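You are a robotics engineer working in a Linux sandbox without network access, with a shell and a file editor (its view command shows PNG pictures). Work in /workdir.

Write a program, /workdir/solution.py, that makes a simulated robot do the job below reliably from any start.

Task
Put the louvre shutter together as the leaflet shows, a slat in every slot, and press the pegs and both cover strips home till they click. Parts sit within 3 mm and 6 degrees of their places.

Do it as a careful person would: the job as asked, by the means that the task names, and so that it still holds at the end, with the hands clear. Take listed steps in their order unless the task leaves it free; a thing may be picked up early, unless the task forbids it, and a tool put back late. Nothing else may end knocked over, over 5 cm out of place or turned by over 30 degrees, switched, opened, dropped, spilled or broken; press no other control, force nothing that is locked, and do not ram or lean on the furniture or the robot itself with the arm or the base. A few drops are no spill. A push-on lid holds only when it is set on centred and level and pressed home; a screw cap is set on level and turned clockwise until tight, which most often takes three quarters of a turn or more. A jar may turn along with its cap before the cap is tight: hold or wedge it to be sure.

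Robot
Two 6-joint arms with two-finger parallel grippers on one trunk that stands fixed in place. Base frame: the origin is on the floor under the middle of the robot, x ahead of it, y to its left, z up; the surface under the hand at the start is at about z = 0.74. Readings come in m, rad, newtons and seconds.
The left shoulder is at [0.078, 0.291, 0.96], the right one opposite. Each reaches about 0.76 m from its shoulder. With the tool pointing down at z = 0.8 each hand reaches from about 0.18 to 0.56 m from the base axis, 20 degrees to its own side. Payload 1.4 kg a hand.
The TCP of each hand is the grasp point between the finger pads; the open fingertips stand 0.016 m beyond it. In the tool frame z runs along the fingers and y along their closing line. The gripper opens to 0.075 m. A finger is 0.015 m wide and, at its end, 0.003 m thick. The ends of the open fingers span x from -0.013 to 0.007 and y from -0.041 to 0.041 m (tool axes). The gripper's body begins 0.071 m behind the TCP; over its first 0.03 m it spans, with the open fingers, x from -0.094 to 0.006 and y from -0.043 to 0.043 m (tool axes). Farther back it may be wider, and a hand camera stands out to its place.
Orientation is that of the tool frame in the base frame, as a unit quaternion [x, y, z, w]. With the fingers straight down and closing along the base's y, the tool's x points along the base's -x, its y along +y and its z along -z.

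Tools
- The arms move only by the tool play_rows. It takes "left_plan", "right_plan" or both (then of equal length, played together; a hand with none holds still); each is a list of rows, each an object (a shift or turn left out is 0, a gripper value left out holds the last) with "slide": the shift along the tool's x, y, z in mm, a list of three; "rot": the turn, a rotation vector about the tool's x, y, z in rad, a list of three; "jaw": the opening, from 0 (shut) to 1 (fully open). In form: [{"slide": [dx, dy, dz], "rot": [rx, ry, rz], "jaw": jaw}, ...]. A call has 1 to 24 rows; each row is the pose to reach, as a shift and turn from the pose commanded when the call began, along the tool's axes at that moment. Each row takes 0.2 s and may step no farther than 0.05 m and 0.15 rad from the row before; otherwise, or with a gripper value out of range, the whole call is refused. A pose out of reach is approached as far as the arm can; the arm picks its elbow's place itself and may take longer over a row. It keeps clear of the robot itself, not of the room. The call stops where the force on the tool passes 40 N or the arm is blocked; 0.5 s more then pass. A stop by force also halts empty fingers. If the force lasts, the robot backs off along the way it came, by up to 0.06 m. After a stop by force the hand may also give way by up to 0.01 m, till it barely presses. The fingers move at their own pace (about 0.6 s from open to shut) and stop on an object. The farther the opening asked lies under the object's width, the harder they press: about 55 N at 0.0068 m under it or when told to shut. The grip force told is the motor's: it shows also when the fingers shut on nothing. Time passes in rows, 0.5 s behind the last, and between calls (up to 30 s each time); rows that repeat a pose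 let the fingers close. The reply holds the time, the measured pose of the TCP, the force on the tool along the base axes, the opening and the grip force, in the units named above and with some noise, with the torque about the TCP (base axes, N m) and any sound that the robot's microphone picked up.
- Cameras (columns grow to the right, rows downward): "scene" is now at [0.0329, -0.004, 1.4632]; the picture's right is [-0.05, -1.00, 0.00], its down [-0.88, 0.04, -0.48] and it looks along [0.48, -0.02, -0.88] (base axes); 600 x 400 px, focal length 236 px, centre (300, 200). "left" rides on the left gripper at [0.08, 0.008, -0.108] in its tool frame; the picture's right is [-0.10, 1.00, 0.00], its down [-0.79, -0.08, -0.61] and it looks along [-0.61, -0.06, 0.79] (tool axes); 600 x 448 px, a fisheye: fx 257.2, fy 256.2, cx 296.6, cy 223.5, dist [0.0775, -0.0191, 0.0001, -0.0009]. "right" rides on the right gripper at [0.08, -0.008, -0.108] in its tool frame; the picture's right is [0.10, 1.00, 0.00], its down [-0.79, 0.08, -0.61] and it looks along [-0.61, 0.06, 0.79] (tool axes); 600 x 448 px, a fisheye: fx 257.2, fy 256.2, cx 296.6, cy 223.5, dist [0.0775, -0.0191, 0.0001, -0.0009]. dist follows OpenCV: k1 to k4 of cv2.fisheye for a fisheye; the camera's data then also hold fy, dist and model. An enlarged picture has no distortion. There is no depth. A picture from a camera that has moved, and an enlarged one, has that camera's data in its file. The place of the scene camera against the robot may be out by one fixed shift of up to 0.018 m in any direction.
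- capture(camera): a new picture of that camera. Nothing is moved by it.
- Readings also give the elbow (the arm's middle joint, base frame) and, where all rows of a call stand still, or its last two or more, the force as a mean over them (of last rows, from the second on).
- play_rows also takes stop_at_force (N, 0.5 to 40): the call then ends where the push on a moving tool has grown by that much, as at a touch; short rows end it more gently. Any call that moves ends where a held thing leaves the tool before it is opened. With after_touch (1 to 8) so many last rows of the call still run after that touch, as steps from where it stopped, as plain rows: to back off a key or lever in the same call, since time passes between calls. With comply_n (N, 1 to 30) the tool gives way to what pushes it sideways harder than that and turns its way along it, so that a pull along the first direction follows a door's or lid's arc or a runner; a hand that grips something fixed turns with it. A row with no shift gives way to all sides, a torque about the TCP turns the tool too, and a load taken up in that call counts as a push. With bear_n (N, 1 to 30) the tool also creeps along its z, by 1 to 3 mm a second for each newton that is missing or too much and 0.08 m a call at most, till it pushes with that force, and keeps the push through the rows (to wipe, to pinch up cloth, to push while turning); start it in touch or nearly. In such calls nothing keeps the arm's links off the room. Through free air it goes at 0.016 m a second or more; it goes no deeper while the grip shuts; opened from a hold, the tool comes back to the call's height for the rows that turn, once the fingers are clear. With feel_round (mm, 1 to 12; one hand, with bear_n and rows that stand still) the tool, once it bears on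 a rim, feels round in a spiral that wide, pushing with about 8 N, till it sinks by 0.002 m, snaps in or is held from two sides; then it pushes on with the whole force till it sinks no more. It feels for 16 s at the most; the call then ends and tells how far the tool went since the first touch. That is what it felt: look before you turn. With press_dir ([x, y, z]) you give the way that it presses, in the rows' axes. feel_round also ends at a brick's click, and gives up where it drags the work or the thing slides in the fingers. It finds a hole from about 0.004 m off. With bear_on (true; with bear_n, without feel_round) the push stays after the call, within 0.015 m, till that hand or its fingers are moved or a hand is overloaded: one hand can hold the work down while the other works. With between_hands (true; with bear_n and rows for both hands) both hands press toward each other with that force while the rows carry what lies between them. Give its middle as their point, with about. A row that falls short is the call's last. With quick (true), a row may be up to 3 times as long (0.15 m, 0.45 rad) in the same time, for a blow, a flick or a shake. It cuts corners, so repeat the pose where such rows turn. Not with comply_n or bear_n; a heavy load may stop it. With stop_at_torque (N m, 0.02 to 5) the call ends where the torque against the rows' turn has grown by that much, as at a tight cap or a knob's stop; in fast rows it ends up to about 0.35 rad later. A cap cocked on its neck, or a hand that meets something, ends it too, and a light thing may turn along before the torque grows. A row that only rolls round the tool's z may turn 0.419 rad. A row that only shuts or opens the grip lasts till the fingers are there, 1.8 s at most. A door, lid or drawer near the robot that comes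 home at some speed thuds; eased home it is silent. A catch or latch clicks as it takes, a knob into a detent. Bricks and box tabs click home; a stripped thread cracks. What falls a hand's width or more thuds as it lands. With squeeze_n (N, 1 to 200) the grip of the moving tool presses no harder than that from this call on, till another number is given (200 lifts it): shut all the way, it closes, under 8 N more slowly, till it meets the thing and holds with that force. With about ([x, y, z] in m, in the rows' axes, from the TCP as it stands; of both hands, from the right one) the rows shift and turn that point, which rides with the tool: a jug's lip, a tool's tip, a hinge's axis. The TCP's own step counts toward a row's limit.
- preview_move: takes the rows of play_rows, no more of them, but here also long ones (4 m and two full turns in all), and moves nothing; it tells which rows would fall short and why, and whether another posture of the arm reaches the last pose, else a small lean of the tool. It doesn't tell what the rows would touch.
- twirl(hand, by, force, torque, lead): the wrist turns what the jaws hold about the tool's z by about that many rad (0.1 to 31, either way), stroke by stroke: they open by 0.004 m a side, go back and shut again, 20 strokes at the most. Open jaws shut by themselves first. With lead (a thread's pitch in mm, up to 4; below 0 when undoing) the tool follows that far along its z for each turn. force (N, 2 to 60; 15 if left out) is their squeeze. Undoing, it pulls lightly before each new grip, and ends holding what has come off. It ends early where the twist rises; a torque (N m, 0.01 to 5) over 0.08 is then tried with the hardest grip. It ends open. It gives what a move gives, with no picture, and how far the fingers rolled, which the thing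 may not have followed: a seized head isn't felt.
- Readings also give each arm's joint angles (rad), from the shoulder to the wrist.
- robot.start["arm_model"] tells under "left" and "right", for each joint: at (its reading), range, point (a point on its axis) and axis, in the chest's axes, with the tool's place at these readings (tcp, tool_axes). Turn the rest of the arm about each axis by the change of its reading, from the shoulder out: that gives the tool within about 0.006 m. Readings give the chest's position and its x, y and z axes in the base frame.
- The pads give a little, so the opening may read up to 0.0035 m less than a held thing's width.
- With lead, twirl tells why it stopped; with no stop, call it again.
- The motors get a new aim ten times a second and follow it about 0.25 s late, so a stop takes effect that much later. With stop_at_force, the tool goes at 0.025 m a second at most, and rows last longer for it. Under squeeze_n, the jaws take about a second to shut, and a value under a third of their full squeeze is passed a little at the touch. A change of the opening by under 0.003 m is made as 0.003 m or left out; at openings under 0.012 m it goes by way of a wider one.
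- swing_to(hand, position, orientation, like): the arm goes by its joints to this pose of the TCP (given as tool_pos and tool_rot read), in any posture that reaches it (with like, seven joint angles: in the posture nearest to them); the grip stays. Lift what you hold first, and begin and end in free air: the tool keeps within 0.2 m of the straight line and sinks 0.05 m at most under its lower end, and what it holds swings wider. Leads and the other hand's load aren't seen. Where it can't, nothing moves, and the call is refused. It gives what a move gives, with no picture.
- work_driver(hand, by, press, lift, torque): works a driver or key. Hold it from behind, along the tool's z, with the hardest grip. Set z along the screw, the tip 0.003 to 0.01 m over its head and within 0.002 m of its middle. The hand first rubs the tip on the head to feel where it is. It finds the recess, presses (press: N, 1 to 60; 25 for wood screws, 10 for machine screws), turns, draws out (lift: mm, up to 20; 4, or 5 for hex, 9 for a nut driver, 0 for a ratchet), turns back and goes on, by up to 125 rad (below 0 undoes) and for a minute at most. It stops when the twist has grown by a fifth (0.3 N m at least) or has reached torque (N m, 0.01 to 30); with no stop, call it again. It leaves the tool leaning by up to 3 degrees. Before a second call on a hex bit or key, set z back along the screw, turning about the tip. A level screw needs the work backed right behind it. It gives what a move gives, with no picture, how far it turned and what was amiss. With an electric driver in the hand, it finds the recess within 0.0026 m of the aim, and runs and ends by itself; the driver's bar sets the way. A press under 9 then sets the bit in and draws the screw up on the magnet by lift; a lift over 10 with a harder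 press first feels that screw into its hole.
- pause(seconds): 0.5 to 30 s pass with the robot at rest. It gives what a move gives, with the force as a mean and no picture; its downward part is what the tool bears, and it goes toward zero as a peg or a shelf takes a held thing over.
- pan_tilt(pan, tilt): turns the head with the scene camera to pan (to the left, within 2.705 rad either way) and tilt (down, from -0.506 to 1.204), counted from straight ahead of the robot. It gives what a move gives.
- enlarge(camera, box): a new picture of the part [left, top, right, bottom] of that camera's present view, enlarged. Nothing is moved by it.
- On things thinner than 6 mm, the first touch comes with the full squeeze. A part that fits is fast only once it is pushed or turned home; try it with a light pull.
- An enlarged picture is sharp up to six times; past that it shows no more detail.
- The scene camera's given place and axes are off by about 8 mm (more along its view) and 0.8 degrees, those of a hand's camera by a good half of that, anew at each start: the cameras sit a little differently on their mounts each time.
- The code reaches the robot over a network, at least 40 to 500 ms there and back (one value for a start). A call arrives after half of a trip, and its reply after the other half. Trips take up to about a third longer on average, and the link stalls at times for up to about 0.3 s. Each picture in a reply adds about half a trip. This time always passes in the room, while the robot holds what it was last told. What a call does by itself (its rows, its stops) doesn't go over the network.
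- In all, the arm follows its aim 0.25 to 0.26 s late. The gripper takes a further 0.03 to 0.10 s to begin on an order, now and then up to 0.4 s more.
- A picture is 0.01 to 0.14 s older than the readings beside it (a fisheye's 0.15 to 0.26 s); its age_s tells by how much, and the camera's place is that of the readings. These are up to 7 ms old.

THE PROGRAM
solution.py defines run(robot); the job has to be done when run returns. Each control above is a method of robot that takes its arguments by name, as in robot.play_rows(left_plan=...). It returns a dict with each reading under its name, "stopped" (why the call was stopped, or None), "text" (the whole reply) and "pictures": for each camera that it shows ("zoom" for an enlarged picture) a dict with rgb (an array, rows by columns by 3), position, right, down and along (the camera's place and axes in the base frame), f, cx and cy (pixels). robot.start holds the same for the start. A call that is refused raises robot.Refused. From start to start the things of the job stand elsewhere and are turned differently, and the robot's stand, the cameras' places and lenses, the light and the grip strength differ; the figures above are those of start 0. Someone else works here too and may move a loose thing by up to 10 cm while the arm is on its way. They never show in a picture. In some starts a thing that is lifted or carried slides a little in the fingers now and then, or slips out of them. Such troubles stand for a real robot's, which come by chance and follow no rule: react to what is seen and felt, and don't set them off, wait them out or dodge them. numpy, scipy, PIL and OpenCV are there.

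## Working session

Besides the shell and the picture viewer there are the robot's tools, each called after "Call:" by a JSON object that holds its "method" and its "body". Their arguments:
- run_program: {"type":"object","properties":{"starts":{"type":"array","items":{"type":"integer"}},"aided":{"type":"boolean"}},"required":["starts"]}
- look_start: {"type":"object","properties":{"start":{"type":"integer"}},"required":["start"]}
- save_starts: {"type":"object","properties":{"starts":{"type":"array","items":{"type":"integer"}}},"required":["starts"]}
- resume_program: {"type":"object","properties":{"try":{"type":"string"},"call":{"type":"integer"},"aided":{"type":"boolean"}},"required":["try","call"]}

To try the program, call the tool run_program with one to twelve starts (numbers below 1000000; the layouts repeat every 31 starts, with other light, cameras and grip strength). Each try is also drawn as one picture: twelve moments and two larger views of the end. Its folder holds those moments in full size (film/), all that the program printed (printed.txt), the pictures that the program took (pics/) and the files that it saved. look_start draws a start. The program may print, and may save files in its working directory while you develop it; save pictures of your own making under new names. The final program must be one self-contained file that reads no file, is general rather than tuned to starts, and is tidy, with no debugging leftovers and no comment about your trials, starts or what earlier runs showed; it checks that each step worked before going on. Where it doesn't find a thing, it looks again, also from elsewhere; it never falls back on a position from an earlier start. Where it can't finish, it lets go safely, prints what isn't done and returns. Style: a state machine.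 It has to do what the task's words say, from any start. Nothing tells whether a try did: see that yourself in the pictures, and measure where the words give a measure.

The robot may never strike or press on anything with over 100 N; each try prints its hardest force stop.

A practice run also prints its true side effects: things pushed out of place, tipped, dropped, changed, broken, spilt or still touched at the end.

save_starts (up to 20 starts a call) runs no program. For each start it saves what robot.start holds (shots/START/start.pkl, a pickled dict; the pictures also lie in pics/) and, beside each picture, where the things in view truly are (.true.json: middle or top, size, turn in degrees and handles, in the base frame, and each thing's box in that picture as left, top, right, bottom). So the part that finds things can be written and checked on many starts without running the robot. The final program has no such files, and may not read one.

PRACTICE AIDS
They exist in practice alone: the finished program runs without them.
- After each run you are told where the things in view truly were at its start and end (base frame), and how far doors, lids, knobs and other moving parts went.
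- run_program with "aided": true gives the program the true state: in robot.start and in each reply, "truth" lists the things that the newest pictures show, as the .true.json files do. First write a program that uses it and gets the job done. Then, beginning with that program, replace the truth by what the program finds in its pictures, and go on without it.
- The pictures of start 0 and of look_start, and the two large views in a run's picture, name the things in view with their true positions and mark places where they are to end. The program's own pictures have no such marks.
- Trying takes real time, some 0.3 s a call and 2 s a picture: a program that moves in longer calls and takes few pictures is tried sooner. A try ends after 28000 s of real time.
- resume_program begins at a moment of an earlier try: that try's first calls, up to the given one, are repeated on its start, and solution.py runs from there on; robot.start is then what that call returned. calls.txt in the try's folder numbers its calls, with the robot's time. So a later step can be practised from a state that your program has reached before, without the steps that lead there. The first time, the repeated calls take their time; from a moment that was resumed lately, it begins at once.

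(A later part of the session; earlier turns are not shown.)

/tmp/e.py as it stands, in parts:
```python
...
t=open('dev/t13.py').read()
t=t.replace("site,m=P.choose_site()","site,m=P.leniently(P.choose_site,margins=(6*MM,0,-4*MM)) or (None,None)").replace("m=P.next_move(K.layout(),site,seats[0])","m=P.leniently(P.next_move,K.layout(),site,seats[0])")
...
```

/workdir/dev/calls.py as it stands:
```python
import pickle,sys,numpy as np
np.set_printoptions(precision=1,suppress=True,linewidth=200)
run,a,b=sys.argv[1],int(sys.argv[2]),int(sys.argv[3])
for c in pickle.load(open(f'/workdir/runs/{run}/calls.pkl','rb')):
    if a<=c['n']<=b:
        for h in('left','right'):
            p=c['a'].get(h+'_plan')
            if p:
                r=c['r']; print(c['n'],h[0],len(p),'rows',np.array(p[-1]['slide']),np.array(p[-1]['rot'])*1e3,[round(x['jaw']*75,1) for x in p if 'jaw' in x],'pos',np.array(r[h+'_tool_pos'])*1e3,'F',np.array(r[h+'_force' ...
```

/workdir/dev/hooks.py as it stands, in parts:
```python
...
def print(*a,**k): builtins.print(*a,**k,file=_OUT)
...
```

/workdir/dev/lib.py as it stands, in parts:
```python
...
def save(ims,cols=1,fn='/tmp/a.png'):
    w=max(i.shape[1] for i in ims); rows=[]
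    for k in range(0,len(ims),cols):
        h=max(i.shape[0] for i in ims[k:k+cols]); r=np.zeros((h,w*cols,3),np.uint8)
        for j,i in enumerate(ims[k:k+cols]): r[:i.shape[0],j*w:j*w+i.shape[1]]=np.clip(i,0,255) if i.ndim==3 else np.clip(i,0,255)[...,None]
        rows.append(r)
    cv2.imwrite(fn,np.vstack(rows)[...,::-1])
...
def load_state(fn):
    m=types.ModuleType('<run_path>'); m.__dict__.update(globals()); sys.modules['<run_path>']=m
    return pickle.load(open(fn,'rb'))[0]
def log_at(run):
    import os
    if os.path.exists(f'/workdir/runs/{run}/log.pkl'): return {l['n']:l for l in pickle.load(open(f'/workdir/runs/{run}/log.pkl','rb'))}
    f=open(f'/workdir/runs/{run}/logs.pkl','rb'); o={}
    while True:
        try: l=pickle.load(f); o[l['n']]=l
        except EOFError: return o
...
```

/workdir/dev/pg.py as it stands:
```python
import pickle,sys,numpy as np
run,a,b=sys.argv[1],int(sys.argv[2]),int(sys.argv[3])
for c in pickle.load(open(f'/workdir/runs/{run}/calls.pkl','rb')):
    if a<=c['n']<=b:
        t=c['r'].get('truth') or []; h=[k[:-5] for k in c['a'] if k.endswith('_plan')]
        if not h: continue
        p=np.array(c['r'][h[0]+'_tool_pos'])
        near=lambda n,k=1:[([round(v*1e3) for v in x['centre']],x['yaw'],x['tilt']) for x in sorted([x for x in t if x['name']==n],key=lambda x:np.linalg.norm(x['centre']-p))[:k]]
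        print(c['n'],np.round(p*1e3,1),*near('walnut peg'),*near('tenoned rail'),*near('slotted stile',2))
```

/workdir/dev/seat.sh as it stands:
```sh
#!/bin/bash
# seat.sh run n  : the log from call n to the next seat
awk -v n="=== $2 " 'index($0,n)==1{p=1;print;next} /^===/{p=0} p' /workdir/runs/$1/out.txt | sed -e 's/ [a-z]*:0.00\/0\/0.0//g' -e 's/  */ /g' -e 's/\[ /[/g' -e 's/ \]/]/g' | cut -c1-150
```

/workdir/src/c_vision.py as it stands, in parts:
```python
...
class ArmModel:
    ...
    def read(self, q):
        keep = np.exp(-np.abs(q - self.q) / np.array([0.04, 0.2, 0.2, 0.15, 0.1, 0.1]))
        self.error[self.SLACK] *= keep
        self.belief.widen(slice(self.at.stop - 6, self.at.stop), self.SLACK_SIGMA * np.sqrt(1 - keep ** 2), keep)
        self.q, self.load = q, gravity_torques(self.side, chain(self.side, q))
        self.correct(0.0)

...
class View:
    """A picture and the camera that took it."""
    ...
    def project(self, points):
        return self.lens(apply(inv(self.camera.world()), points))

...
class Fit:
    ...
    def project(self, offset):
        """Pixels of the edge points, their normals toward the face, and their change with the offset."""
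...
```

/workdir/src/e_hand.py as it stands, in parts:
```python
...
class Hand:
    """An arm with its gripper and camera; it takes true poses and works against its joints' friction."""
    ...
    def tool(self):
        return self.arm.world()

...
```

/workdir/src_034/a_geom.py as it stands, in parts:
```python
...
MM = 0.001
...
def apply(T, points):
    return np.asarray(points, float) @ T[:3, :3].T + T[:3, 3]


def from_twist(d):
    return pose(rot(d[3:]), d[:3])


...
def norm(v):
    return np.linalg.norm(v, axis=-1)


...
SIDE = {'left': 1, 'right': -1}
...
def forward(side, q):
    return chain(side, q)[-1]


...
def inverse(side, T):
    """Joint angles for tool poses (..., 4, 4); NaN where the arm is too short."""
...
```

View /tmp/a.png

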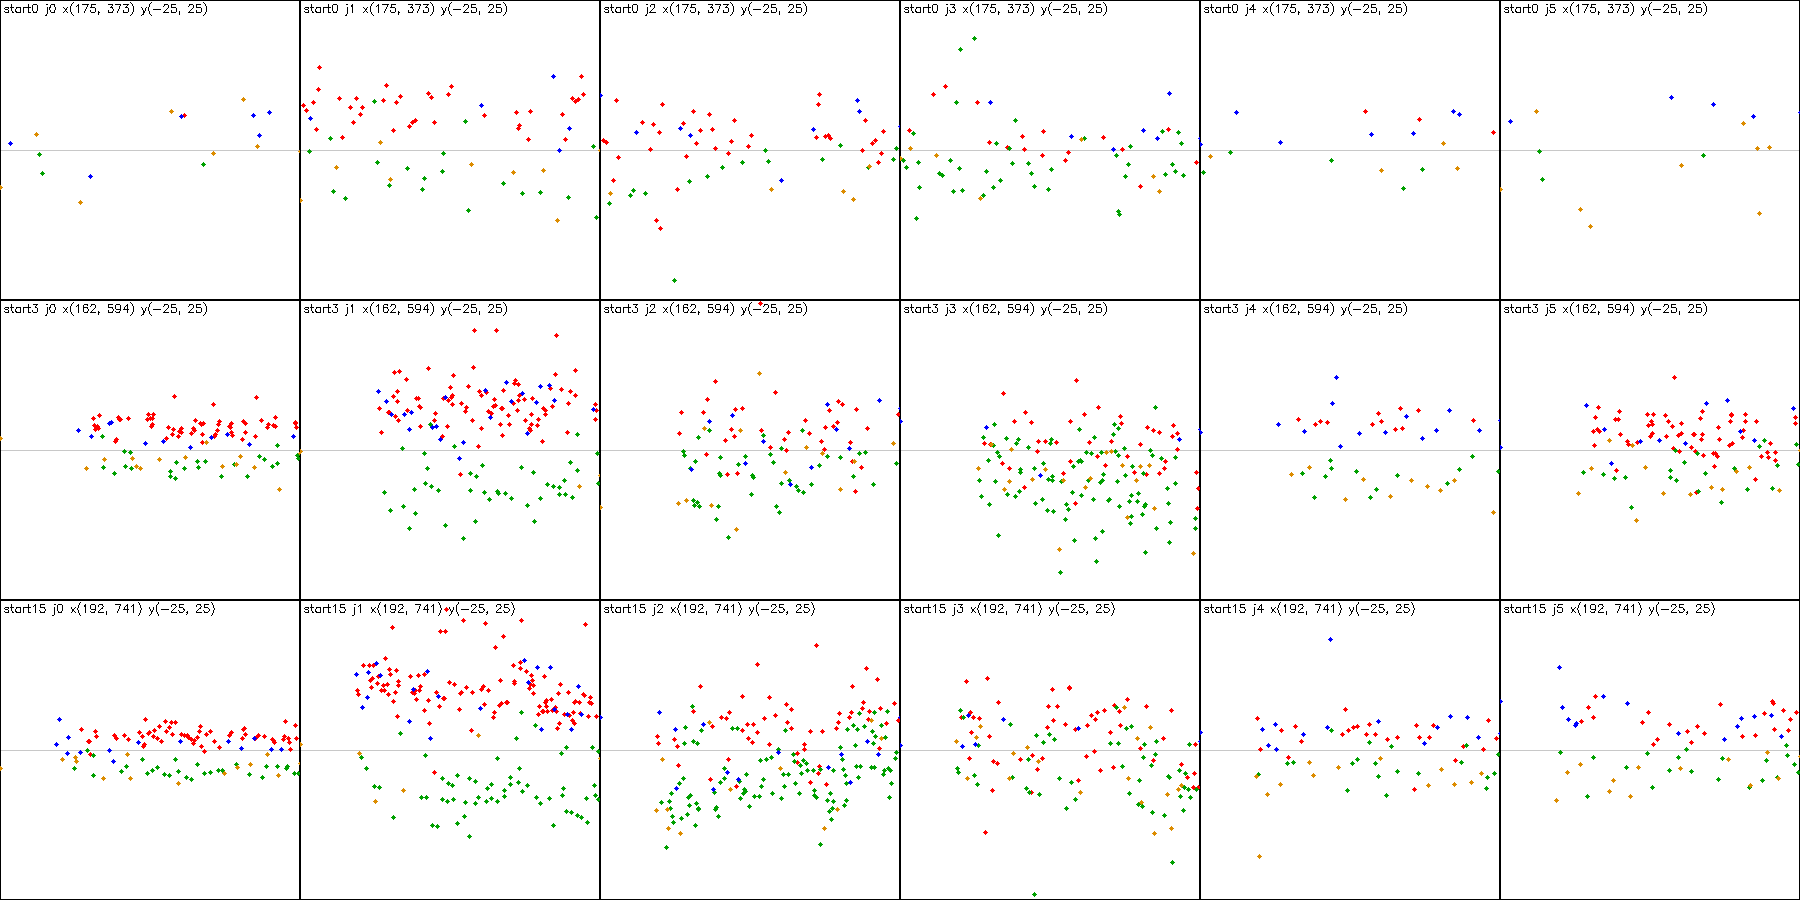

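```bash
cd /workdir && cat > dev/lag3.py <<'EOF'
exec(open('/workdir/dev/lib.py').read())
np.set_printoptions(formatter={'float':lambda v:f'{v:6.2f}'},linewidth=200)
D=pickle.load(open('/tmp/lag.pkl','rb'))
seqs=[]
for name in D:
    for h in SIDE:
        cur=[]
        for x in D[name][h]:
            if x is None: seqs.append(cur); cur=[]
            elif 4<=x['seat']<17 and norm(x['F'])<3: cur.append(x)
        seqs.append(cur)
seqs=[s for s in seqs if len(s)>30]
print(len(seqs),sum(map(len,seqs)))
def sim(j,gf,gs,gfr,fr0):
    E=[]
    for s in seqs:
        lag=0; fr=fr0
        for k,x in enumerate(s):
            if abs(x['run'][j])<.012: continue
            d=np.sign(x['run'][j]); e=x['res'][j]-lag-fr*d; far=x['far']>.25
            if k>6 and not far: E.append(e)
            e=np.clip(e,-.012,.012); lag+=(gf if far else gs)*e; fr+=gfr*e*d*(not far)
    return np.sqrt(np.mean(np.clip(E,-.012,.012)**2))*1e3
for j in range(6):
    R=sorted((sim(j,gf,gs,gfr,Hand.FRICTION[j]*k),gf,gs,gfr,k) for gf in (0,.1,.2,.4,.6) for gs in (0,.05,.1,.2,.3,.5) for gfr in (0,.05) for k in (.5,.75,1,1.2))
    print(j,'now %.2f'%sim(j,.85,.5,0,Hand.FRICTION[j]),'none %.2f'%sim(j,0,0,0,Hand.FRICTION[j]),'best',np.array(R[0]),'best nofr',np.array([r for r in R if not r[3]][0]))
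# correlation between joints of the residuals
X=np.array([x['res'][1:4]-Hand.FRICTION[1:4]*np.sign(x['run'][1:4]) for s in seqs for x in s if x['far']<.25 and np.abs(x['run'][1:4]).min()>.012])*1e3
print(X.mean(0),X.std(0)); print(np.corrcoef(X.T))
EOF
python3 dev/lag3.py
```

```text
21 2462
0 now 3.31 none 3.43 best [  2.03   0.00   0.20   0.05   0.50] best nofr [  2.05   0.00   0.20   0.00   0.50]
1 now 4.71 none 5.82 best [  4.40   0.20   0.10   0.00   1.00] best nofr [  4.40   0.20   0.10   0.00   1.00]
2 now 5.80 none 6.32 best [  5.26   0.00   0.10   0.05   1.20] best nofr [  5.30   0.10   0.10   0.00   1.20]
3 now 5.82 none 6.00 best [  5.48   0.20   0.10   0.00   1.00] best nofr [  5.48   0.20   0.10   0.00   1.00]
4 now 4.15 none 4.36 best [  3.84   0.40   0.20   0.05   0.75] best nofr [  3.92   0.40   0.20   0.00   1.00]
5 now 3.18 none 3.82 best [  3.03   0.40   0.20   0.05   1.20] best nofr [  3.03   0.40   0.30   0.00   1.20]
[  0.98  -2.04  -0.15] [  7.29   9.43   8.79]
[[  1.00  -0.71   0.46]
 [ -0.71   1.00  -0.50]
 [  0.46  -0.50   1.00]]
```

```bash
cd /workdir && grep -l feel_round -r dev runs/*/solution.py src* 2>/dev/null | head; grep -h -A3 'feel' runs/*/printed.txt runs/*/out.txt 2>/dev/null | head -20; python3 - <<'EOF'
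import re,glob,collections
for run in ('034','035'):
    C=collections.Counter()
    for d in glob.glob(f'/workdir/runs/{run}_*'):
        txt=open(d+'/out.txt').read()
        for blk in txt.split('=== ')[1:]:
            hd=blk.split('\n')[0].split()
            if hd[7] not in('insert',): continue
            # attempts = number of groups of 'ready' lines
            seq=''.join('r' if ' ready ' in l else 's' if ' slide ' in l else '' for l in blk.split('\n'))
            C[hd[6],len(re.findall('r+s',seq))]+=1
    print(run,sorted(C.items()))
EOF
```

```text
034 [(('peg', 0), 8), (('peg', 1), 36), (('peg', 2), 2), (('peg', 3), 1), (('peg', 4), 1), (('rail', 0), 2), (('rail', 1), 22), (('rail', 2), 2), (('slat', 0), 3), (('slat', 1), 81), (('slat', 2), 11), (('slat', 3), 5), (('slat', 4), 1), (('slat', 7), 3), (('stile', 0), 2), (('stile', 1), 9), (('stile', 2), 2), (('strip', 0), 2), (('strip', 1), 17), (('strip', 2), 3), (('strip', 3), 1)]
035 [(('peg', 0), 8), (('peg', 1), 30), (('peg', 2), 5), (('peg', 4), 1), (('rail', 0), 1), (('rail', 1), 21), (('rail', 7), 2), (('slat', 1), 55), (('slat', 2), 17), (('slat', 3), 4), (('slat', 4), 3), (('slat', 6), 2), (('slat', 7), 2), (('stile', 1), 8), (('stile', 2), 1), (('stile', 3), 1), (('strip', 1), 14), (('strip', 2), 1), (('strip', 3), 1)]
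```

```bash
cd /workdir && dev/seat.sh 035_start4 63 | head -48; grep -A8 '^=== 263' runs/035_start4/out.txt | cut -c1-150; grep '^site\|^SITE' runs/035_start4/out.txt; python3 dev/pg.py 035_start4 68 92 | sed 's/([0-9, ]*\[[^)]*)//' | cut -c1-160
```

```text
=== 63 t=170.1 wall=372 seat 1 right rail insert 5.2 roll 0.0 taken [-40. 0. 8.] lean [0.48 0.]
66 r look rail:0.93/176/1.6
68 r look rail:0.92/175/0.1
69 r at grasp [1.2 -1.3 -0.4 1.2 5. -4.3] F [-0.7 -0.6 0.2] w 47.7
73 r look held wider0.66>0.65 rail:0.66/153/0.3 stile:0.90/236/8.5
brace inf [-54.5 5. 32.]
76 r look rail:0.79/126/0.1 stile:0.93/194/1.1
76 r ready [-2.8 -3.4 1.6 1.8 0. 3.3] F [0.9 1.1 -0.3] w 35.4
78 r look rail:0.83/122/0.0 stile:0.94/192/0.1
78 r ready [-3.2 -2.3 1.5 1.2 0. 2.2] F [2.6 1.8 -0.8] w 35.4
80 r look rail:0.84/120/0.1 stile:0.95/190/0.1
80 r ready [-3.1 -1.6 1.5 1. 0. 1.9] F [1.4 1.1 -1.7] w 35.4
81 r slide 0.6 1 23.3 [-0.6 -2.1 -0.9 2.1 -8.8 3.9] F [1.6 1.6 1.3] w 35.4
82 r slide 1.0 1 20.4 [-0.6 -1.8 -0.9 0.9 -6.7 1.6] F [1.8 0.9 1.2] w 35.4
83 r slide 1.2 1 18.9 [-0.6 -1.6 -0.9 -0. -4.7 -0.] F [2. 0. 1.2] w 35.4
84 r look rail:0.85/89/0.0 stile:0.93/204/3.1
87 r look rail:0.84/122/0.3 stile:0.95/190/0.4
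87 r ready [-4.9 -2.5 1.8 4.1 -8.4 7.5] F [1.7 1.5 0.] w 35.4
89 r look rail:0.83/122/0.0 stile:0.94/190/0.1
89 r ready [-4.5 -2. 1.6 0.2 -10.4 5.3] F [0.9 1.4 -1.7] w 35.4
91 r look rail:0.83/120/0.0 stile:0.93/190/0.4
91 r ready [-4.4 -2.1 1.4 -4.2 -11.5 3.1] F [1.1 1.1 -0.9] w 35.4
92 r slide 0.6 1 25.4 [-0.7 -2.7 -1.2 -0.1 -13.2 -0.1] F [3. 3.4 0.7] w 35.4
93 r slide 1.0 1 21.7 [-0.7 -3. -1.1 -0.1 -13.9 -0.] F [2.7 0.2 1.6] w 35.4
94 r slide 1.4 1 20.3 [-0.6 -3.2 -0.9 -0.7 -7.1 -1.2] F [1.2 0.8 2.9] w 35.4
95 r slide 2.6 5 14.3 [-0.1 -2.5 -0.2 -7.2 0.1 -13.3] F [1. -0.2 4.1] w 35.4
96 r look rail:0.83/87/0.1 stile:0.92/210/6.1
99 r look rail:0.82/123/0.1 stile:0.94/191/0.6
99 r ready [-3.8 -2.8 1.4 -0.1 -0. 2.7] F [2. 0.7 0.2] w 35.4
101 r look rail:0.83/117/0.0 stile:0.94/192/0.2
101 r ready [-3.2 -2.7 1. -1.6 -3.7 2.7] F [0.9 1.2 -0.7] w 35.4
103 r look rail:0.84/115/0.0 stile:0.94/192/0.2
103 r ready [-3.1 -3.2 0.8 -3.2 -7.9 4.2] F [0.7 1.3 -1.6] w 35.4
104 r slide 0.6 1 24.7 [-1. -4.4 -1.7 -6.3 -16.6 3.3] F [2. 2.2 1.1] w 35.4
105 r slide 1.1 1 20.9 [-0.6 -3.5 -0.7 -0. -4.6 -0.] F [2.7 1. 1.9] w 35.4
106 r slide 1.4 1 19.2 [-0.7 -3.2 -0.9 -0. -6.5 -0.] F [1.6 1.8 0.8] w 35.4
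107 r slide 1.6 1 16.9 [-0.5 -2.6 -0.7 -1.8 0. -3.3] F [1.3 1.4 2.6] w 35.4
108 r look rail:0.85/89/0.0 stile:0.94/207/4.6
111 r look rail:0.82/111/0.1 stile:0.95/190/0.8
111 r ready [-4.9 -2.6 2. 1.5 -4.7 2.8] F [0.7 1.4 -0.1] w 35.4
113 r look rail:0.80/108/0.0 stile:0.94/189/0.6
113 r ready [-3.6 -2.8 1.1 -0.1 -8.9 -0.] F [1.4 0.9 -0.2] w 35.4
115 r look rail:0.82/103/0.0 stile:0.94/192/0.5
115 r ready [-3.3 -3.3 1. 0.3 -6.2 0.6] F [0.9 1.2 -1.6] w 35.4
116 r slide 0.6 1 23.6 [-0.9 -4.2 -1.5 1.4 -13.6 2.7] F [3.8 4. 0.8] w 35.4
117 r slide 1.0 1 19.6 [-0.8 -3.5 -1.3 -0. -10.2 -0.] F [2.5 1.4 1.4] w 35.4
118 r slide 1.2 1 18.3 [-0.7 -3.8 -1.1 -0. -6.2 -0.] F [2.3 1. 1.1] w 35.4
119 r look rail:0.83/81/0.1 stile:0.94/205/4.1
=== 263 t=509.5 wall=1030 seat 1 right rail lay! 3.2 roll 0.0 taken [-40.   0.   8.] lean [0.25 0.  ]
265 r look rail:0.86/190/0.7
267 r look rail:0.90/186/0.5
268 r at grasp [-1.3  0.8 -1.6 -1.8 -2.2 -0.4] F [-1.2  0.  -0.1] w 48.4
272 r look held rail:0.93/155/1.0
274 r laid [1.7 0.5 0.1 0.5 3.2 1.4] F [-1.2  0.9  2.2] w 35.4
278 r look rail:0.90/186/0.4
=== 278 t=541.9 wall=1084 seat 1 right rail lay! 3.2 roll 0.0 taken [-40.   0.   8.] lean [0.25 0.  ]
280 r look rail:0.87/192/0.4
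site [ 0.42  -0.028] 91 0.024 10.8 43.4
site [ 0.484 -0.092] 121 0.019 12.7 176.4
site [ 0.484 -0.044] 111 0.015 13.9 63.3
SITE [43]
site [ 0.422 -0.028] 91 0.024 10.9 43.5
site [ 0.486 -0.092] 121 0.019 12.9 176.6
site [ 0.47  -0.028] 111 0.01 13.9 62.3
SITE [43]
69 [ 550.1 -303.3  763.6]  ([589, -300, 756], 91.0, 0) ([520, -391, 756], 1.0, 0) ([367, -21, 756], 92.0, 0)
70 [ 551.5 -302.9  763.7]  ([590, -302, 756], 91.0, 0) ([520, -391, 756], 1.0, 0) ([367, -21, 756], 92.0, 0)
71 [ 550.6 -302.2  789.6]  ([588, -302, 781], 91.0, 0) ([520, -391, 756], 1.0, 0) ([367, -21, 756], 92.0, 0)
72 [423.2 121.8 820.3]  ([464, 118, 807], 92.0, 1) ([367, -21, 756], 92.0, 0) ([520, -391, 756], 1.0, 0)
74 [443.4 118.8 777. ]  ([482, 116, 764], 92.0, 1) ([367, -21, 756], 92.0, 0) ([520, -391, 756], 1.0, 0)
75 [433.  121.5 769.6]  ([475, 116, 756], 91.0, 1) ([367, -21, 756], 92.0, 0) ([520, -391, 756], 1.0, 0)
77 [433.5 122.6 769.4]  ([475, 117, 757], 91.0, 1) ([367, -21, 756], 92.0, 0) ([520, -391, 756], 1.0, 0)
79 [433.2 123.2 769.3]  ([475, 118, 757], 91.0, 1) ([367, -21, 756], 92.0, 0) ([520, -391, 756], 1.0, 0)
81 [421.8 122.4 768.9]  ([464, 117, 757], 91.0, 1) ([366, -21, 756], 92.0, 0) ([520, -391, 756], 1.0, 0)
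82 [418.8 122.7 768.9]  ([462, 117, 757], 91.0, 1) ([365, -22, 756], 93.0, 0) ([520, -391, 756], 1.0, 0)
83 [417.2 122.7 768.8]  ([460, 117, 757], 92.0, 1) ([364, -22, 756], 93.0, 0) ([520, -391, 756], 1.0, 0)
85 [430.9 120.6 768.8]  ([471, 118, 757], 93.0, 1) ([364, -22, 756], 93.0, 0) ([520, -391, 756], 1.0, 0)
86 [428.5 121.8 769.9]  ([470, 117, 758], 92.0, 1) ([364, -22, 756], 93.0, 0) ([520, -391, 756], 1.0, 0)
88 [428.2 122.2 770. ]  ([470, 118, 758], 93.0, 2) ([364, -22, 756], 93.0, 0) ([520, -391, 756], 1.0, 0)
90 [428.3 121.9 770. ]  ([470, 118, 758], 93.0, 2) ([364, -22, 756], 93.0, 0) ([520, -391, 756], 1.0, 0)
92 [417.8 121.3 769.5]  ([460, 117, 758], 93.0, 2) ([363, -22, 756], 93.0, 0) ([520, -391, 756], 1.0, 0)
```

```bash
cd /workdir && python3 dev/ov.py 035_start4:63:73 035_start4:63:78 035_start4:63:79 2>&1 | tail -3
```

```text
    return _nx.concatenate(arrs, 0, dtype=dtype, casting=casting)
           ~~~~~~~~~~~~~~~^^^^^^^^^^^^^^^^^^^^^^^^^^^^^^^^^^^^^^^
ValueError: need at least one array to concatenate
```

View /tmp/a.png

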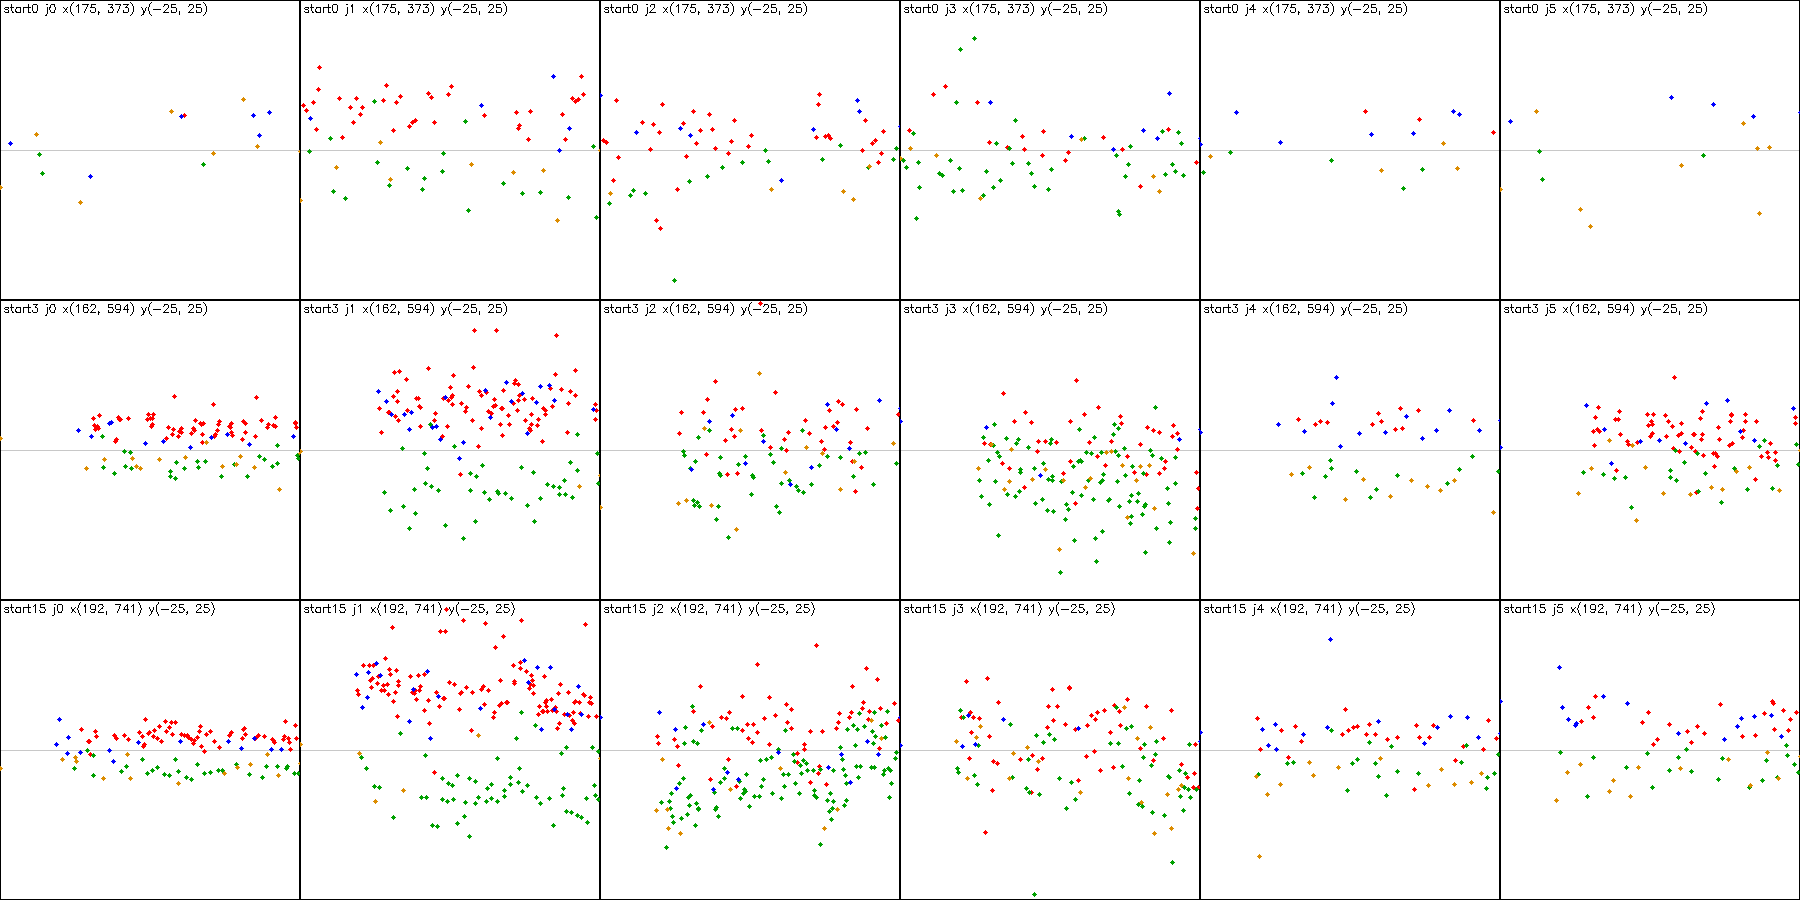

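```bash
cd /workdir && dev/seat.sh 035_start10 93 | head -12;  python3 dev/calls.py 035_start10 93 102 | cut -c1-170; python3 dev/pg.py 035_start10 93 102 | cut -c1-170; python3 - <<'EOF'
import pickle
for c in pickle.load(open('/workdir/runs/035_start10/calls.pkl','rb')):
    if c['r']['stopped']: print(c['n'],c['r']['text'][:600], c['q'])
EOF
ls runs/035_start10/film
```

```text
=== 93 t=182.9 wall=401 seat 2 right rail insert 3.4 roll 0.2 taken [40. 2.3 11.6] lean [-0.48 -0.17]
96 r look rail:0.86/228/3.4
98 r look wider0.13>0.82 rail:0.82/227/5.9
99 r at grasp [-1.9 3.5 -2.8 -9.7 -7.9 3.3] F [1.4 1. 1.] w 52.2
[102] STOP stopped in row 11 (right hand): the arm was blocked; the commanded pose is now the measured one
Setback: the right hand was stopped on its way
Setback: a pose is out of reach
Setback: a pose is out of reach
Setback: a pose is out of reach
Setback: a pose is out of reach
Setback: a pose is out of reach
Setback: a pose is out of reach
94 l 13 rows [  61.   140.5 -275.8] [ 11.  370.9   1.1] [] pos [189.9 299.8 998.6] F [-0.3 -0.7 -0.6] w 48.2 
95 r 10 rows [-237.6  -36.7   -7.6] [  13.5 -519.7  754.8] [52.0] pos [ 580.1 -125.3  828. ] F [1.9 1.2 1. ] w 52.2 
97 r 7 rows [20.1  1.1 33.7] [ 5.2  1.7 -8.6] [] pos [ 580.7 -122.7  785.5] F [-0.2 -0.3 -0.1] w 52.2 
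99 r 8 rows [-3.1  8.3 30.4] [-1.6  3.3  8.6] [] pos [ 601.9 -133.5  765.8] F [1.4 1.  1. ] w 52.2 
100 r 3 rows [0. 0. 0.] [0. 0. 0.] [0.0] pos [ 601.8 -134.1  761.4] F [-0.8  0.1  0.9] w 35.3 
101 r 6 rows [-15.9   7.3 -24.7] [-15.6 -10.9   7.3] [] pos [ 601.2 -134.9  782.2] F [ 2.7  2.2 -0.9] w 35.3 
102 r 11 rows [  57.6 -130.6  -84.7] [ -399.1    88.8 -1034.4] [] pos [ 447.  -116.6  826.3] F [-2.1 -1.3 -1.4] w 35.3 
94 [189.9 299.8 998.6] ([445, -188, 765], 78.0, 0) ([437, 164, 756], 91.0, 0) ([362, 26, 756], 91.0, 0) ([523, -372, 756], 12.0, 0)
95 [ 580.1 -125.3  828. ] ([445, -188, 765], 78.0, 0) ([609, -158, 756], -152.0, 0) ([523, -372, 756], 12.0, 0) ([362, 26, 756], 91.0, 0)
97 [ 580.7 -122.7  785.5] ([445, -188, 765], 78.0, 0) ([609, -158, 756], -152.0, 0) ([523, -372, 756], 12.0, 0) ([362, 26, 756], 91.0, 0)
99 [ 601.9 -133.5  765.8] ([445, -188, 765], 78.0, 0) ([609, -158, 756], -152.0, 0) ([523, -372, 756], 12.0, 0) ([362, 26, 756], 91.0, 0)
100 [ 601.8 -134.1  761.4] ([445, -188, 765], 78.0, 0) ([602, -164, 760], -152.0, 12) ([523, -372, 756], 12.0, 0) ([362, 26, 756], 91.0, 0)
101 [ 601.2 -134.9  782.2] ([445, -188, 765], 78.0, 0) ([596, -167, 778], -152.0, 12) ([523, -372, 756], 12.0, 0) ([362, 26, 756], 91.0, 0)
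102 [ 447.  -116.6  826.3] ([435, -200, 765], 82.0, 0) ([390, -158, 763], -90.0, 6) ([342, 27, 756], 83.0, 0) ([523, -372, 756], 12.0, 0)
102 time: 201.4
left_tool_pos: [0.1901, 0.2999, 0.9989]
left_tool_rot: [-0.002, 0.997, 0.001, 0.075]
left_force: [0.2, -0.6, 0.6]
left_mean force: [-0.1, -0.6, -0.44]
left_ft_torque: [-0.01, 0.01, -0.04]
left_grip_width: 0.0482
left_grip_force: 0.0
left_joint angles: [0.002, -0.511, 0.0, 2.11, 1.391, 1.573, 0.005]
left_elbow: [-0.0491, 0.3002, 1.19]
right_tool_pos: [0.447, -0.1166, 0.8263]
right_tool_rot: [0.001, 0.966, -0.004, 0.257]
right_force: [-2.1, -1.3, -1.4]
right_mean force: [-0.49, -0.36, 1.64]
right_ft_torque: [0.02, -0.02, 0.01]
right_grip_width: 0.0353
right_grip_force: 52.8
right_joi {'left': array([ 0.00276982, -0.50999655,  2.11060461,  1.39187703,  1.57108619,
        0.00551753]), 'right': array([0.37072426, 1.35135099, 0.44553064, 1.17578187, 2.06752125,
       1.43574384])}
00_0s.png
01_8s.png
02_27s.png
03_41s.png
04_69s.png
05_81s.png
06_99s.png
07_111s.png
08_138s.png
09_156s.png
10_187s.png
11_201s.png
```

```bash
cd /workdir && dev/seat.sh 035_start11 107 | tail -22; dev/seat.sh 035_start11 158; dev/seat.sh 035_start11 184; dev/seat.sh 035_start11 216;  dev/seat.sh 035_start11 232
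```

```text
133 r slide 0.8 1 1.1 [0.4 0.8 0.3 1.6 0.3 2.9] F [2. 0. 1.2] w 35.7
134 r slide 0.8 1 -0.1 [0.5 -0. -0.3 3.5 0. -1.9] F [2.9 1.1 -0.2] w 35.7
136 r look stile:0.63/269/0.1 wider0.57>0.58 stile:0.57/310/2.1 rail:0.68/63/0.8 rail:0.44/17/0.0
137 l look stile:0.80/239/1.8 stile:0.91/320/1.0 rail:0.99/14/0.0 rail:0.94/57/0.4
137 r square 1.3 1.3 F [0.4 0.3 0.] w 35.7
138 r slide 0.8 5 -1.0 [0.8 0.2 -0.7 12.8 0. -6.4] F [0.4 0.6 1.] w 35.7
140 r look stile:0.61/265/0.1 wider0.56>0.58 stile:0.56/310/0.9 rail:0.69/63/0.1 rail:0.47/18/0.0
141 l look stile:0.80/237/1.2 stile:0.91/318/0.5 rail:0.99/14/0.0 rail:0.95/58/0.1
141 r square 1.5 3.1 F [-1. -1. 0.7] w 35.7
142 r slide 0.8 5 -1.5 [1.1 0.2 -0.3 11.1 0. -5.4] F [0.1 -0.2 -0.3] w 35.7
144 r look stile:0.65/264/0.1 stile:0.61/285/0.5 rail:0.69/63/0.2 rail:0.49/18/0.0
145 l look stile:0.82/238/0.5 stile:0.92/318/0.6 rail:0.99/14/0.0 rail:0.95/59/0.0
145 r square 1.4 2.6 F [-1.2 0.2 0.1] w 35.7
146 r slide 0.8 5 -1.5 [1. 0.1 -0.3 11.7 0. -6.2] F [0.2 0.4 0.9] w 35.7
148 r look stile:0.68/266/0.1 stile:0.62/297/0.5 rail:0.69/62/0.1 rail:0.49/18/0.0
149 l look stile:0.83/238/0.8 stile:0.92/318/0.3 rail:0.99/14/0.0 rail:0.96/58/0.0
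149 r square 1.4 3.0 F [1.6 0.9 0.7] w 35.7
150 r slide 0.8 5 -1.5 [1.5 0.4 -0.2 11.1 0. -4.5] F [-3.9 -0.6 0.2] w 35.7
157 r look stile:0.68/314/0.8 rail:0.64/106/0.2 wider0.46>0.49 rail:0.46/41/0.7 stile:0.65/302/1.7
158 l look stile:0.79/351/5.3 rail:0.90/21/0.1 rail:0.95/63/0.6 stile:0.85/304/1.0
 seated stile -1.5 [0.2 -1.4 0.7 -2.5 -3.3 -2.9]
 inspect stile 1.8 2.9 0 0 0
=== 158 t=319.2 wall=723 seat 3 left stile mend 2.1 roll 0.0 taken [30. 0. 8.] lean [-0.48 0.]
162 l look stile:0.87/324/5.5 wider0.50>0.46 rail:0.50/52/1.2 rail:0.82/30/1.4 stile:0.93/255/1.0
164 l look stile:0.94/255/1.1
165 l at grasp [-1.3 2.4 -0.7 -0.2 0.2 -4.] F [1.6 -1.3 -0.3] w 48.6
brace 0.8 [-0.5 4.8 32.]
168 r look stile:0.88/301/3.6 stile:0.92/261/0.9 rail:0.08/8/0.1 rail:0.99/104/0.4
171 r braced [0.1 -3.8 -1.4 17.2 2.6 -2.8] F [-0.1 0.1 24.2] w 0.0
[172] SHORT ['rm can: row 2 (row 2: the arm would meet the other arm; short by 0.003 m and 0.0 rad)']
Setback: the left hand was stopped on its way
[174] SHORT ['arm can: row 1 (row 1: the arm would meet the other arm; short by 0.013 m and 0.035 rad)']
[175] SHORT ['arm can: row 1 (row 1: the arm would meet the other arm; short by 0.012 m and 0.035 rad)']
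Setback: the right hand was stopped on its way
 inspect stile 1.6 0.0 0 0 1
=== 184 t=372.8 wall=824 seat 3 left stile mend 2.7 roll 0.0 taken [30. 0. 8.] lean [-0.48 0.]
186 l look stile:0.78/327/1.4 wider0.00>0.00 rail:0.00/43/0.0 wider0.00>0.65 rail:0.00/45/0.0 stile:0.67/271/3.5
188 l look stile:0.70/263/1.9
189 l at grasp [2.4 0.4 -0.5 0.2 -1.4 0.1] F [-4.5 2.4 -0.2] w 47.9
brace 1.5 [-57.5 5. 32.6]
192 r look stile:0.80/145/4.1 stile:0.72/240/2.6 wider0.20>0.60 rail:0.20/99/0.4 rail:0.00/15/0.0
195 r braced [3. -2. -2.4 15.9 8.7 5.2] F [0.2 -0.3 22.7] w 0.0
196 l slide 0.8 1 4.8 [3.9 -0.9 -1.3 -4.9 -0. -3.5] F [2.5 -1.5 0.3] w 35.7
197 l slide 2.0 5 2.1 [3.1 -0.1 -0.9 0. 0. 0.] F [2.3 -1.2 0.9] w 35.7
198 l slide 2.0 1 3.0 [3.6 -0.5 -0.9 -1.1 -0. -2.1] F [3. -0.4 -0.1] w 35.7
199 l slide 3.2 5 1.8 [2.8 -0.1 -0.2 0. 0. 0.] F [1.1 0.7 0.9] w 35.7
200 l slide 3.2 1 2.5 [2.8 -0.4 -0.5 -0.7 -0. -1.4] F [5.3 0.1 0.2] w 35.7
201 l slide 4.4 5 2.0 [2.4 -0.4 0. -0.8 -0. -1.5] F [2.8 0.5 1.5] w 35.7
202 l slide 5.6 5 2.0 [3.2 -0.7 0. 2.1 1.5 -5.5] F [2.6 1.7 0.8] w 35.7
203 l slide 6.8 5 1.2 [2.5 -0.5 0.3 -1.3 -0. -2.4] F [5.6 -0.5 -0.3] w 35.7
204 l slide 6.8 1 2.7 [2.6 -1.1 0.2 -2.9 -0. -5.4] F [7.1 0.5 0.2] w 35.7
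205 l slide 7.0 5 0.2 [2.1 -0.3 0.4 -0.5 -0. -1.] F [3.3 1.5 1.2] w 35.7
207 l look stile:0.72/235/1.3 stile:0.75/249/1.1 rail:0.02/23/0.0 rail:0.00/18/0.0
208 r look stile:0.71/212/0.9 stile:0.73/120/1.7 wider0.35>0.42 rail:0.35/69/1.0
208 l square 0.5 0.3 F [-0.3 0.5 1.4] w 35.7
215 l look stile:0.80/293/0.6 wider0.00>0.03 rail:0.00/40/0.0 rail:0.00/26/0.0 stile:0.75/257/1.8
216 r look stile:0.86/140/1.5 wider0.24>0.26 rail:0.24/97/1.4 stile:0.75/253/1.5
 seated stile 0.5 [1.6 -1.1 -0.1 -4.3 1.5 -2.5]
 inspect stile 1.4 2.5 0 0 2
=== 216 t=438.2 wall=955 seat 4 right peg insert 0.9 roll 0 taken [-0.5 -0.2 28.5] lean [0. 0.]
219 r look peg holder:0.62/173/2.3 peg:0.95/74/0.4 peg:0.95/74/0.2 peg:0.96/77/0.2
221 r look peg:0.88/74/0.2
222 r at grasp [1.4 -0.9 -0.6 1.6 3.5 0.6] F [-0.4 0. 1.] w 20.1
227 r look held peg:0.92/86/2.0 wider0.56>0.57 stile:0.56/251/2.6 wider0.08>0.13 stile:0.08/57/0.3 wider0.00>0.00 rail:0.00/119/0.0
Setback: the frame is not where it was
=== 232 t=473.7 wall=1026 seat 4 right peg insert 0.5 held
235 r look held peg:0.94/80/0.2 stile:0.64/241/2.0 wider0.00>0.08 stile:0.00/41/0.0 wider0.00>0.00 rail:0.00/118/0.0
Setback: the frame is not where it was
```

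```bash
cd /workdir && python3 - <<'EOF'
import cv2,pickle
a=cv2.imread('runs/035_start10/film.png'); print(a.shape)
h=a.shape[0]; cv2.imwrite('/tmp/a.png',a[int(h*.5):])
for c in pickle.load(open('/workdir/runs/035_start10/calls.pkl','rb')):
    if c['n']==102:
        print([ (t['name'],t['centre'],t.get('tilt'),t.get('yaw')) for t in c['r']['truth'] if 'rail' in t['name'] or 'holder' in t['name']]); print(c['r']['text'][600:1500]); print(c['a'])
EOF
```

```text
(1000, 1280, 3)
[('tenoned rail', [0.437, 0.155, 0.756], 0, 84.0), ('tenoned rail', [0.39, -0.158, 0.763], 6, -90.0)]
nt angles: [0.496, 0.485, 0.0, 1.888, 0.305, 1.817, 0.44]
right_elbow: [0.186, -0.2322, 1.1928]
right joints allow a turn about the tool's z of: [1.571, -2.618]
chest position: [-0.0001, 0.0, 0.96]
chest axes: [[1.0, 0.0, 0.0], [0.0, 1.0, 0.0], [0.0, 0.0, 1.0]]
head pan, tilt: [-0.079, 0.998]
stops so far: 1
stopped in row 11 (right hand): the arm was blocked; the commanded pose is now the measured one
{'right_plan': [{'slide': [7.787527717846077, -1.9449242787752397, -11.925036747057415], 'rot': [-0.034226318922216746, 0.025563295069563306, -0.11334930825944318]}, {'slide': [15.327436014549999, -7.409555121917433, -23.68609956595924], 'rot': [-0.07134869213587969, 0.047639745132548324, -0.2273688513340619]}, {'slide': [22.561811144489074, -16.274043932490766, -35.058036633513865], 'rot': [-0.11121079174457157, 0.06604793497283142, -0.34194822793056756]}, {'slide': [29.44252197229269, -28.387256145541162, -45.830047745884116], 'rot': [-0.1536567829533858, 0.08060400364202792, -0.4569731476993341]}, {'slide': [35.93174597297444, -43.56936774412945, -55.80886458898454], 'rot': [-0.19853075768443207, 0.09111999738406468, -0.5723245041732004]}, {'slide': [42.00225723225448, -61.61483992492484, -64.82158406968952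], 'rot': [-0.24567600931298694, 0.09740219153504613, -0.6878773115901199]}, {'slide': [47.637473582671674, -82.29571201945646, -72.71810394009637], 'rot': [-0.29493413758396886, 0.09924937527399957, -0.8034994835620815]}, {'slide': [52.831265701138605, -105.36514647235163, -79.37311835190131], 'rot': [-0.34614396830912864, 0.0964510936474319, -0.9190504269270099]}, {'slide': [57.58753666544614, -130.5611549210473, -84.68764041230226], 'rot': [-0.3991402673642768, 0.08878584263685646, -1.0343794186773043]}, {'slide': [57.58753666544614, -130.5611549210473, -84.68764041230226], 'rot': [-0.3991402673642768, 0.08878584263685646, -1.0343794186773043]}, {'slide': [57.58753666544614, -130.5611549210473, -84.68764041230226], 'rot': [-0.3991402673642768, 0.08878584263685646, -1.0343794186773043]}]}
```

View /tmp/a.png

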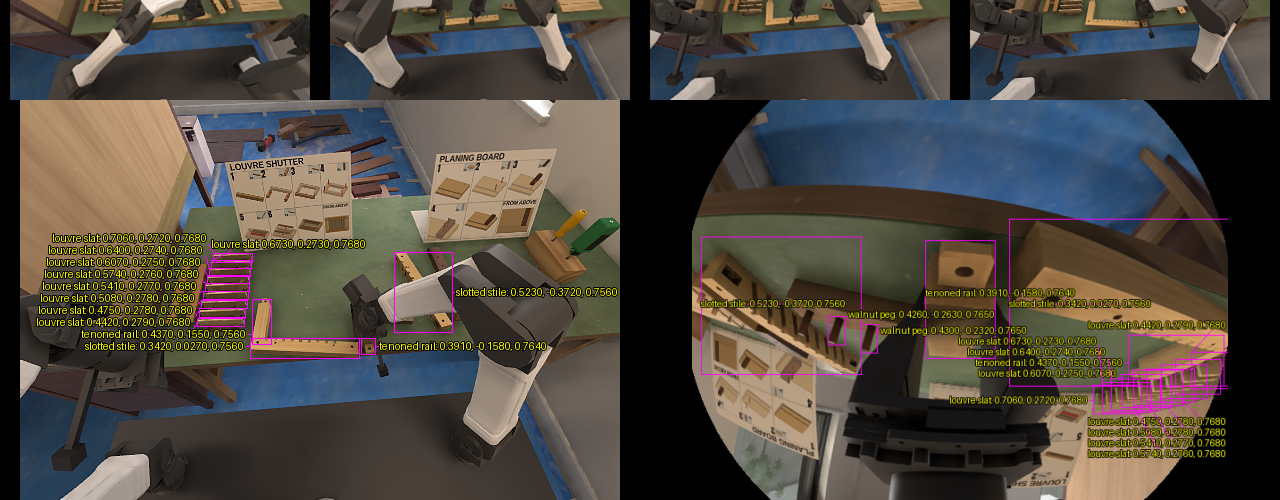

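```bash
cd /workdir && cat > /tmp/x.py <<'EOF'
exec(open('/workdir/dev/lib.py').read())
for c in pickle.load(open('/workdir/runs/035_start10/calls.pkl','rb')):
    if c['n'] in(100,101,102):
        r=c['r']; q=np.delete(r['right_joint angles'],2); print(c['n'],q,forward(-1,q)[:3,3],r['right_tool_pos'],r['right_tool_rot'],r['right_force'],r['right_ft_torque'],r['time'])
        if c['n']==101: T=forward(-1,q)
        if c['n']==102:
            for x in c['a']['right_plan']:
                U=T@from_twist(np.r_[np.array(x['slide'])*MM,x['rot']]); print(U[:3,3],inverse(-1,U))
EOF
python3 /tmp/x.py; tail -5 runs/035_start10/calls.txt | cut -c1-200; ls runs/035_start10 runs/035_start10/pics | tr '\n' ' ' | cut -c1-600
```

```text
100 [0.37  1.367 0.499 1.107 2.068 1.44 ] [ 0.6017 -0.1338  0.761 ] [0.6018, -0.1341, 0.7614] [0.511, 0.82, -0.087, 0.243] [-0.8, 0.1, 0.9] [-0.05, -0.02, 0.02] 196.0
101 [0.368 1.353 0.445 1.176 2.068 1.436] [ 0.6013 -0.1352  0.7817] [0.6012, -0.1349, 0.7822] [0.51, 0.821, -0.089, 0.243] [2.7, 2.2, -0.9] [0.03, 0.02, 0.03] 198.0
102 [0.496 0.485 1.888 0.305 1.817 0.44 ] [ 0.4472 -0.1159  0.8268] [0.447, -0.1166, 0.8263] [0.001, 0.966, -0.004, 0.257] [-2.1, -1.3, -1.4] [0.02, -0.02, 0.01] 201.4
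[ 0.5931 -0.1253  0.7881] [0.3827 1.2695 0.5851 1.0945 2.0391 1.3239]
[ 0.5819 -0.1172  0.794 ] [0.3974 1.1799 0.7378 1.0065 2.0101 1.2118]
[ 0.568  -0.1112  0.7994] [0.412  1.0885 0.8943 0.9165 1.9812 1.0996]
[ 0.5515 -0.1071  0.8042] [0.4267 0.9964 1.0524 0.8257 1.9522 0.9875]
[ 0.5327 -0.1051  0.8081] [0.4413 0.9039 1.2113 0.7343 1.9232 0.8753]
[ 0.5119 -0.1052  0.8111] [0.4559 0.8112 1.3708 0.6426 1.8943 0.7631]
[ 0.4892 -0.1072  0.8131] [0.4705 0.7184 1.5305 0.5507 1.8653 0.6509]
[ 0.465  -0.1112  0.814 ] [0.4851 0.6257 1.6905 0.4586 1.8363 0.5387]
[ 0.4395 -0.1171  0.8137] [0.4996 0.5329 1.8506 0.3663 1.8073 0.4264]
[ 0.4395 -0.1171  0.8137] [0.4996 0.5329 1.8506 0.3663 1.8073 0.4264]
[ 0.4395 -0.1171  0.8137] [0.4996 0.5329 1.8506 0.3663 1.8073 0.4264]
98 192.1 s capture
99 194.6 s play_rows
100 196.0 s play_rows
101 198.0 s play_rows
102 201.4 s play_rows
runs/035_start10: calls.pkl calls.txt film film.png logs.pkl out.txt pics printed.txt solution.py state_18.pkl state_27.pkl state_42.pkl state_57.pkl state_93.pkl  runs/035_start10/pics: 000_left.json 000_left.png 000_right.json 000_right.png 000_scene.json 000_scene.png 006_scene.json 006_scene.png 007_zoom.json 007_zoom.png 008_zoom.json 008_zoom.png 009_zoom.json 009_zoom.png 011_zoom.json 011_zoom.png 012_zoom.json 012_zoom.png 014_zoom.json 014_zoom.png 017_left.json 017_left.png 020_zoom.json 020_zoom.png 023_right.json 023_right.png 029_right.json 029_right.png 037_right.json 037_right.
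```

```bash
cd /workdir && cat > /tmp/x.py <<'EOF'
exec(open('/workdir/dev/lib.py').read())
j=load_state('/workdir/runs/035_start10/state_93.pkl'); L=log_at('035_start10')
p=[l for l in L.values() if l['cam']=='scene' and l['box'] is None][-1]['pic']; v=View(p,j.cell.head)
im=cv2.imread('/workdir/runs/035_start10/film/11_201s.png')[...,::-1].copy(); print(im.shape)
sc=im.shape[1]/600; z=4
c=[c for c in pickle.load(open('/workdir/runs/035_start10/calls.pkl','rb')) if c['n']==102][0]
h=j.cell.right; q=np.delete(c['r']['right_joint angles'],2); h.arm.read(q); T=h.tool(); print(T[:3,3])
big=cv2.resize(im,None,fx=z/sc,fy=z/sc,interpolation=cv2.INTER_CUBIC)
for P,col in [(np.vstack([l[:3,3] for l in h.arm.links]),(255,0,0)),(apply(T,[h.mount[:3,3]]),(0,255,255))]:
    for u in v.project(P): cv2.circle(big,tuple(np.int32(u*z).tolist()),5,col,-1)
save([big[120*z:330*z,250*z:500*z]])
EOF
python3 /tmp/x.py
```

```text
(400, 640, 3)
[ 0.4281 -0.1166  0.8383]
```

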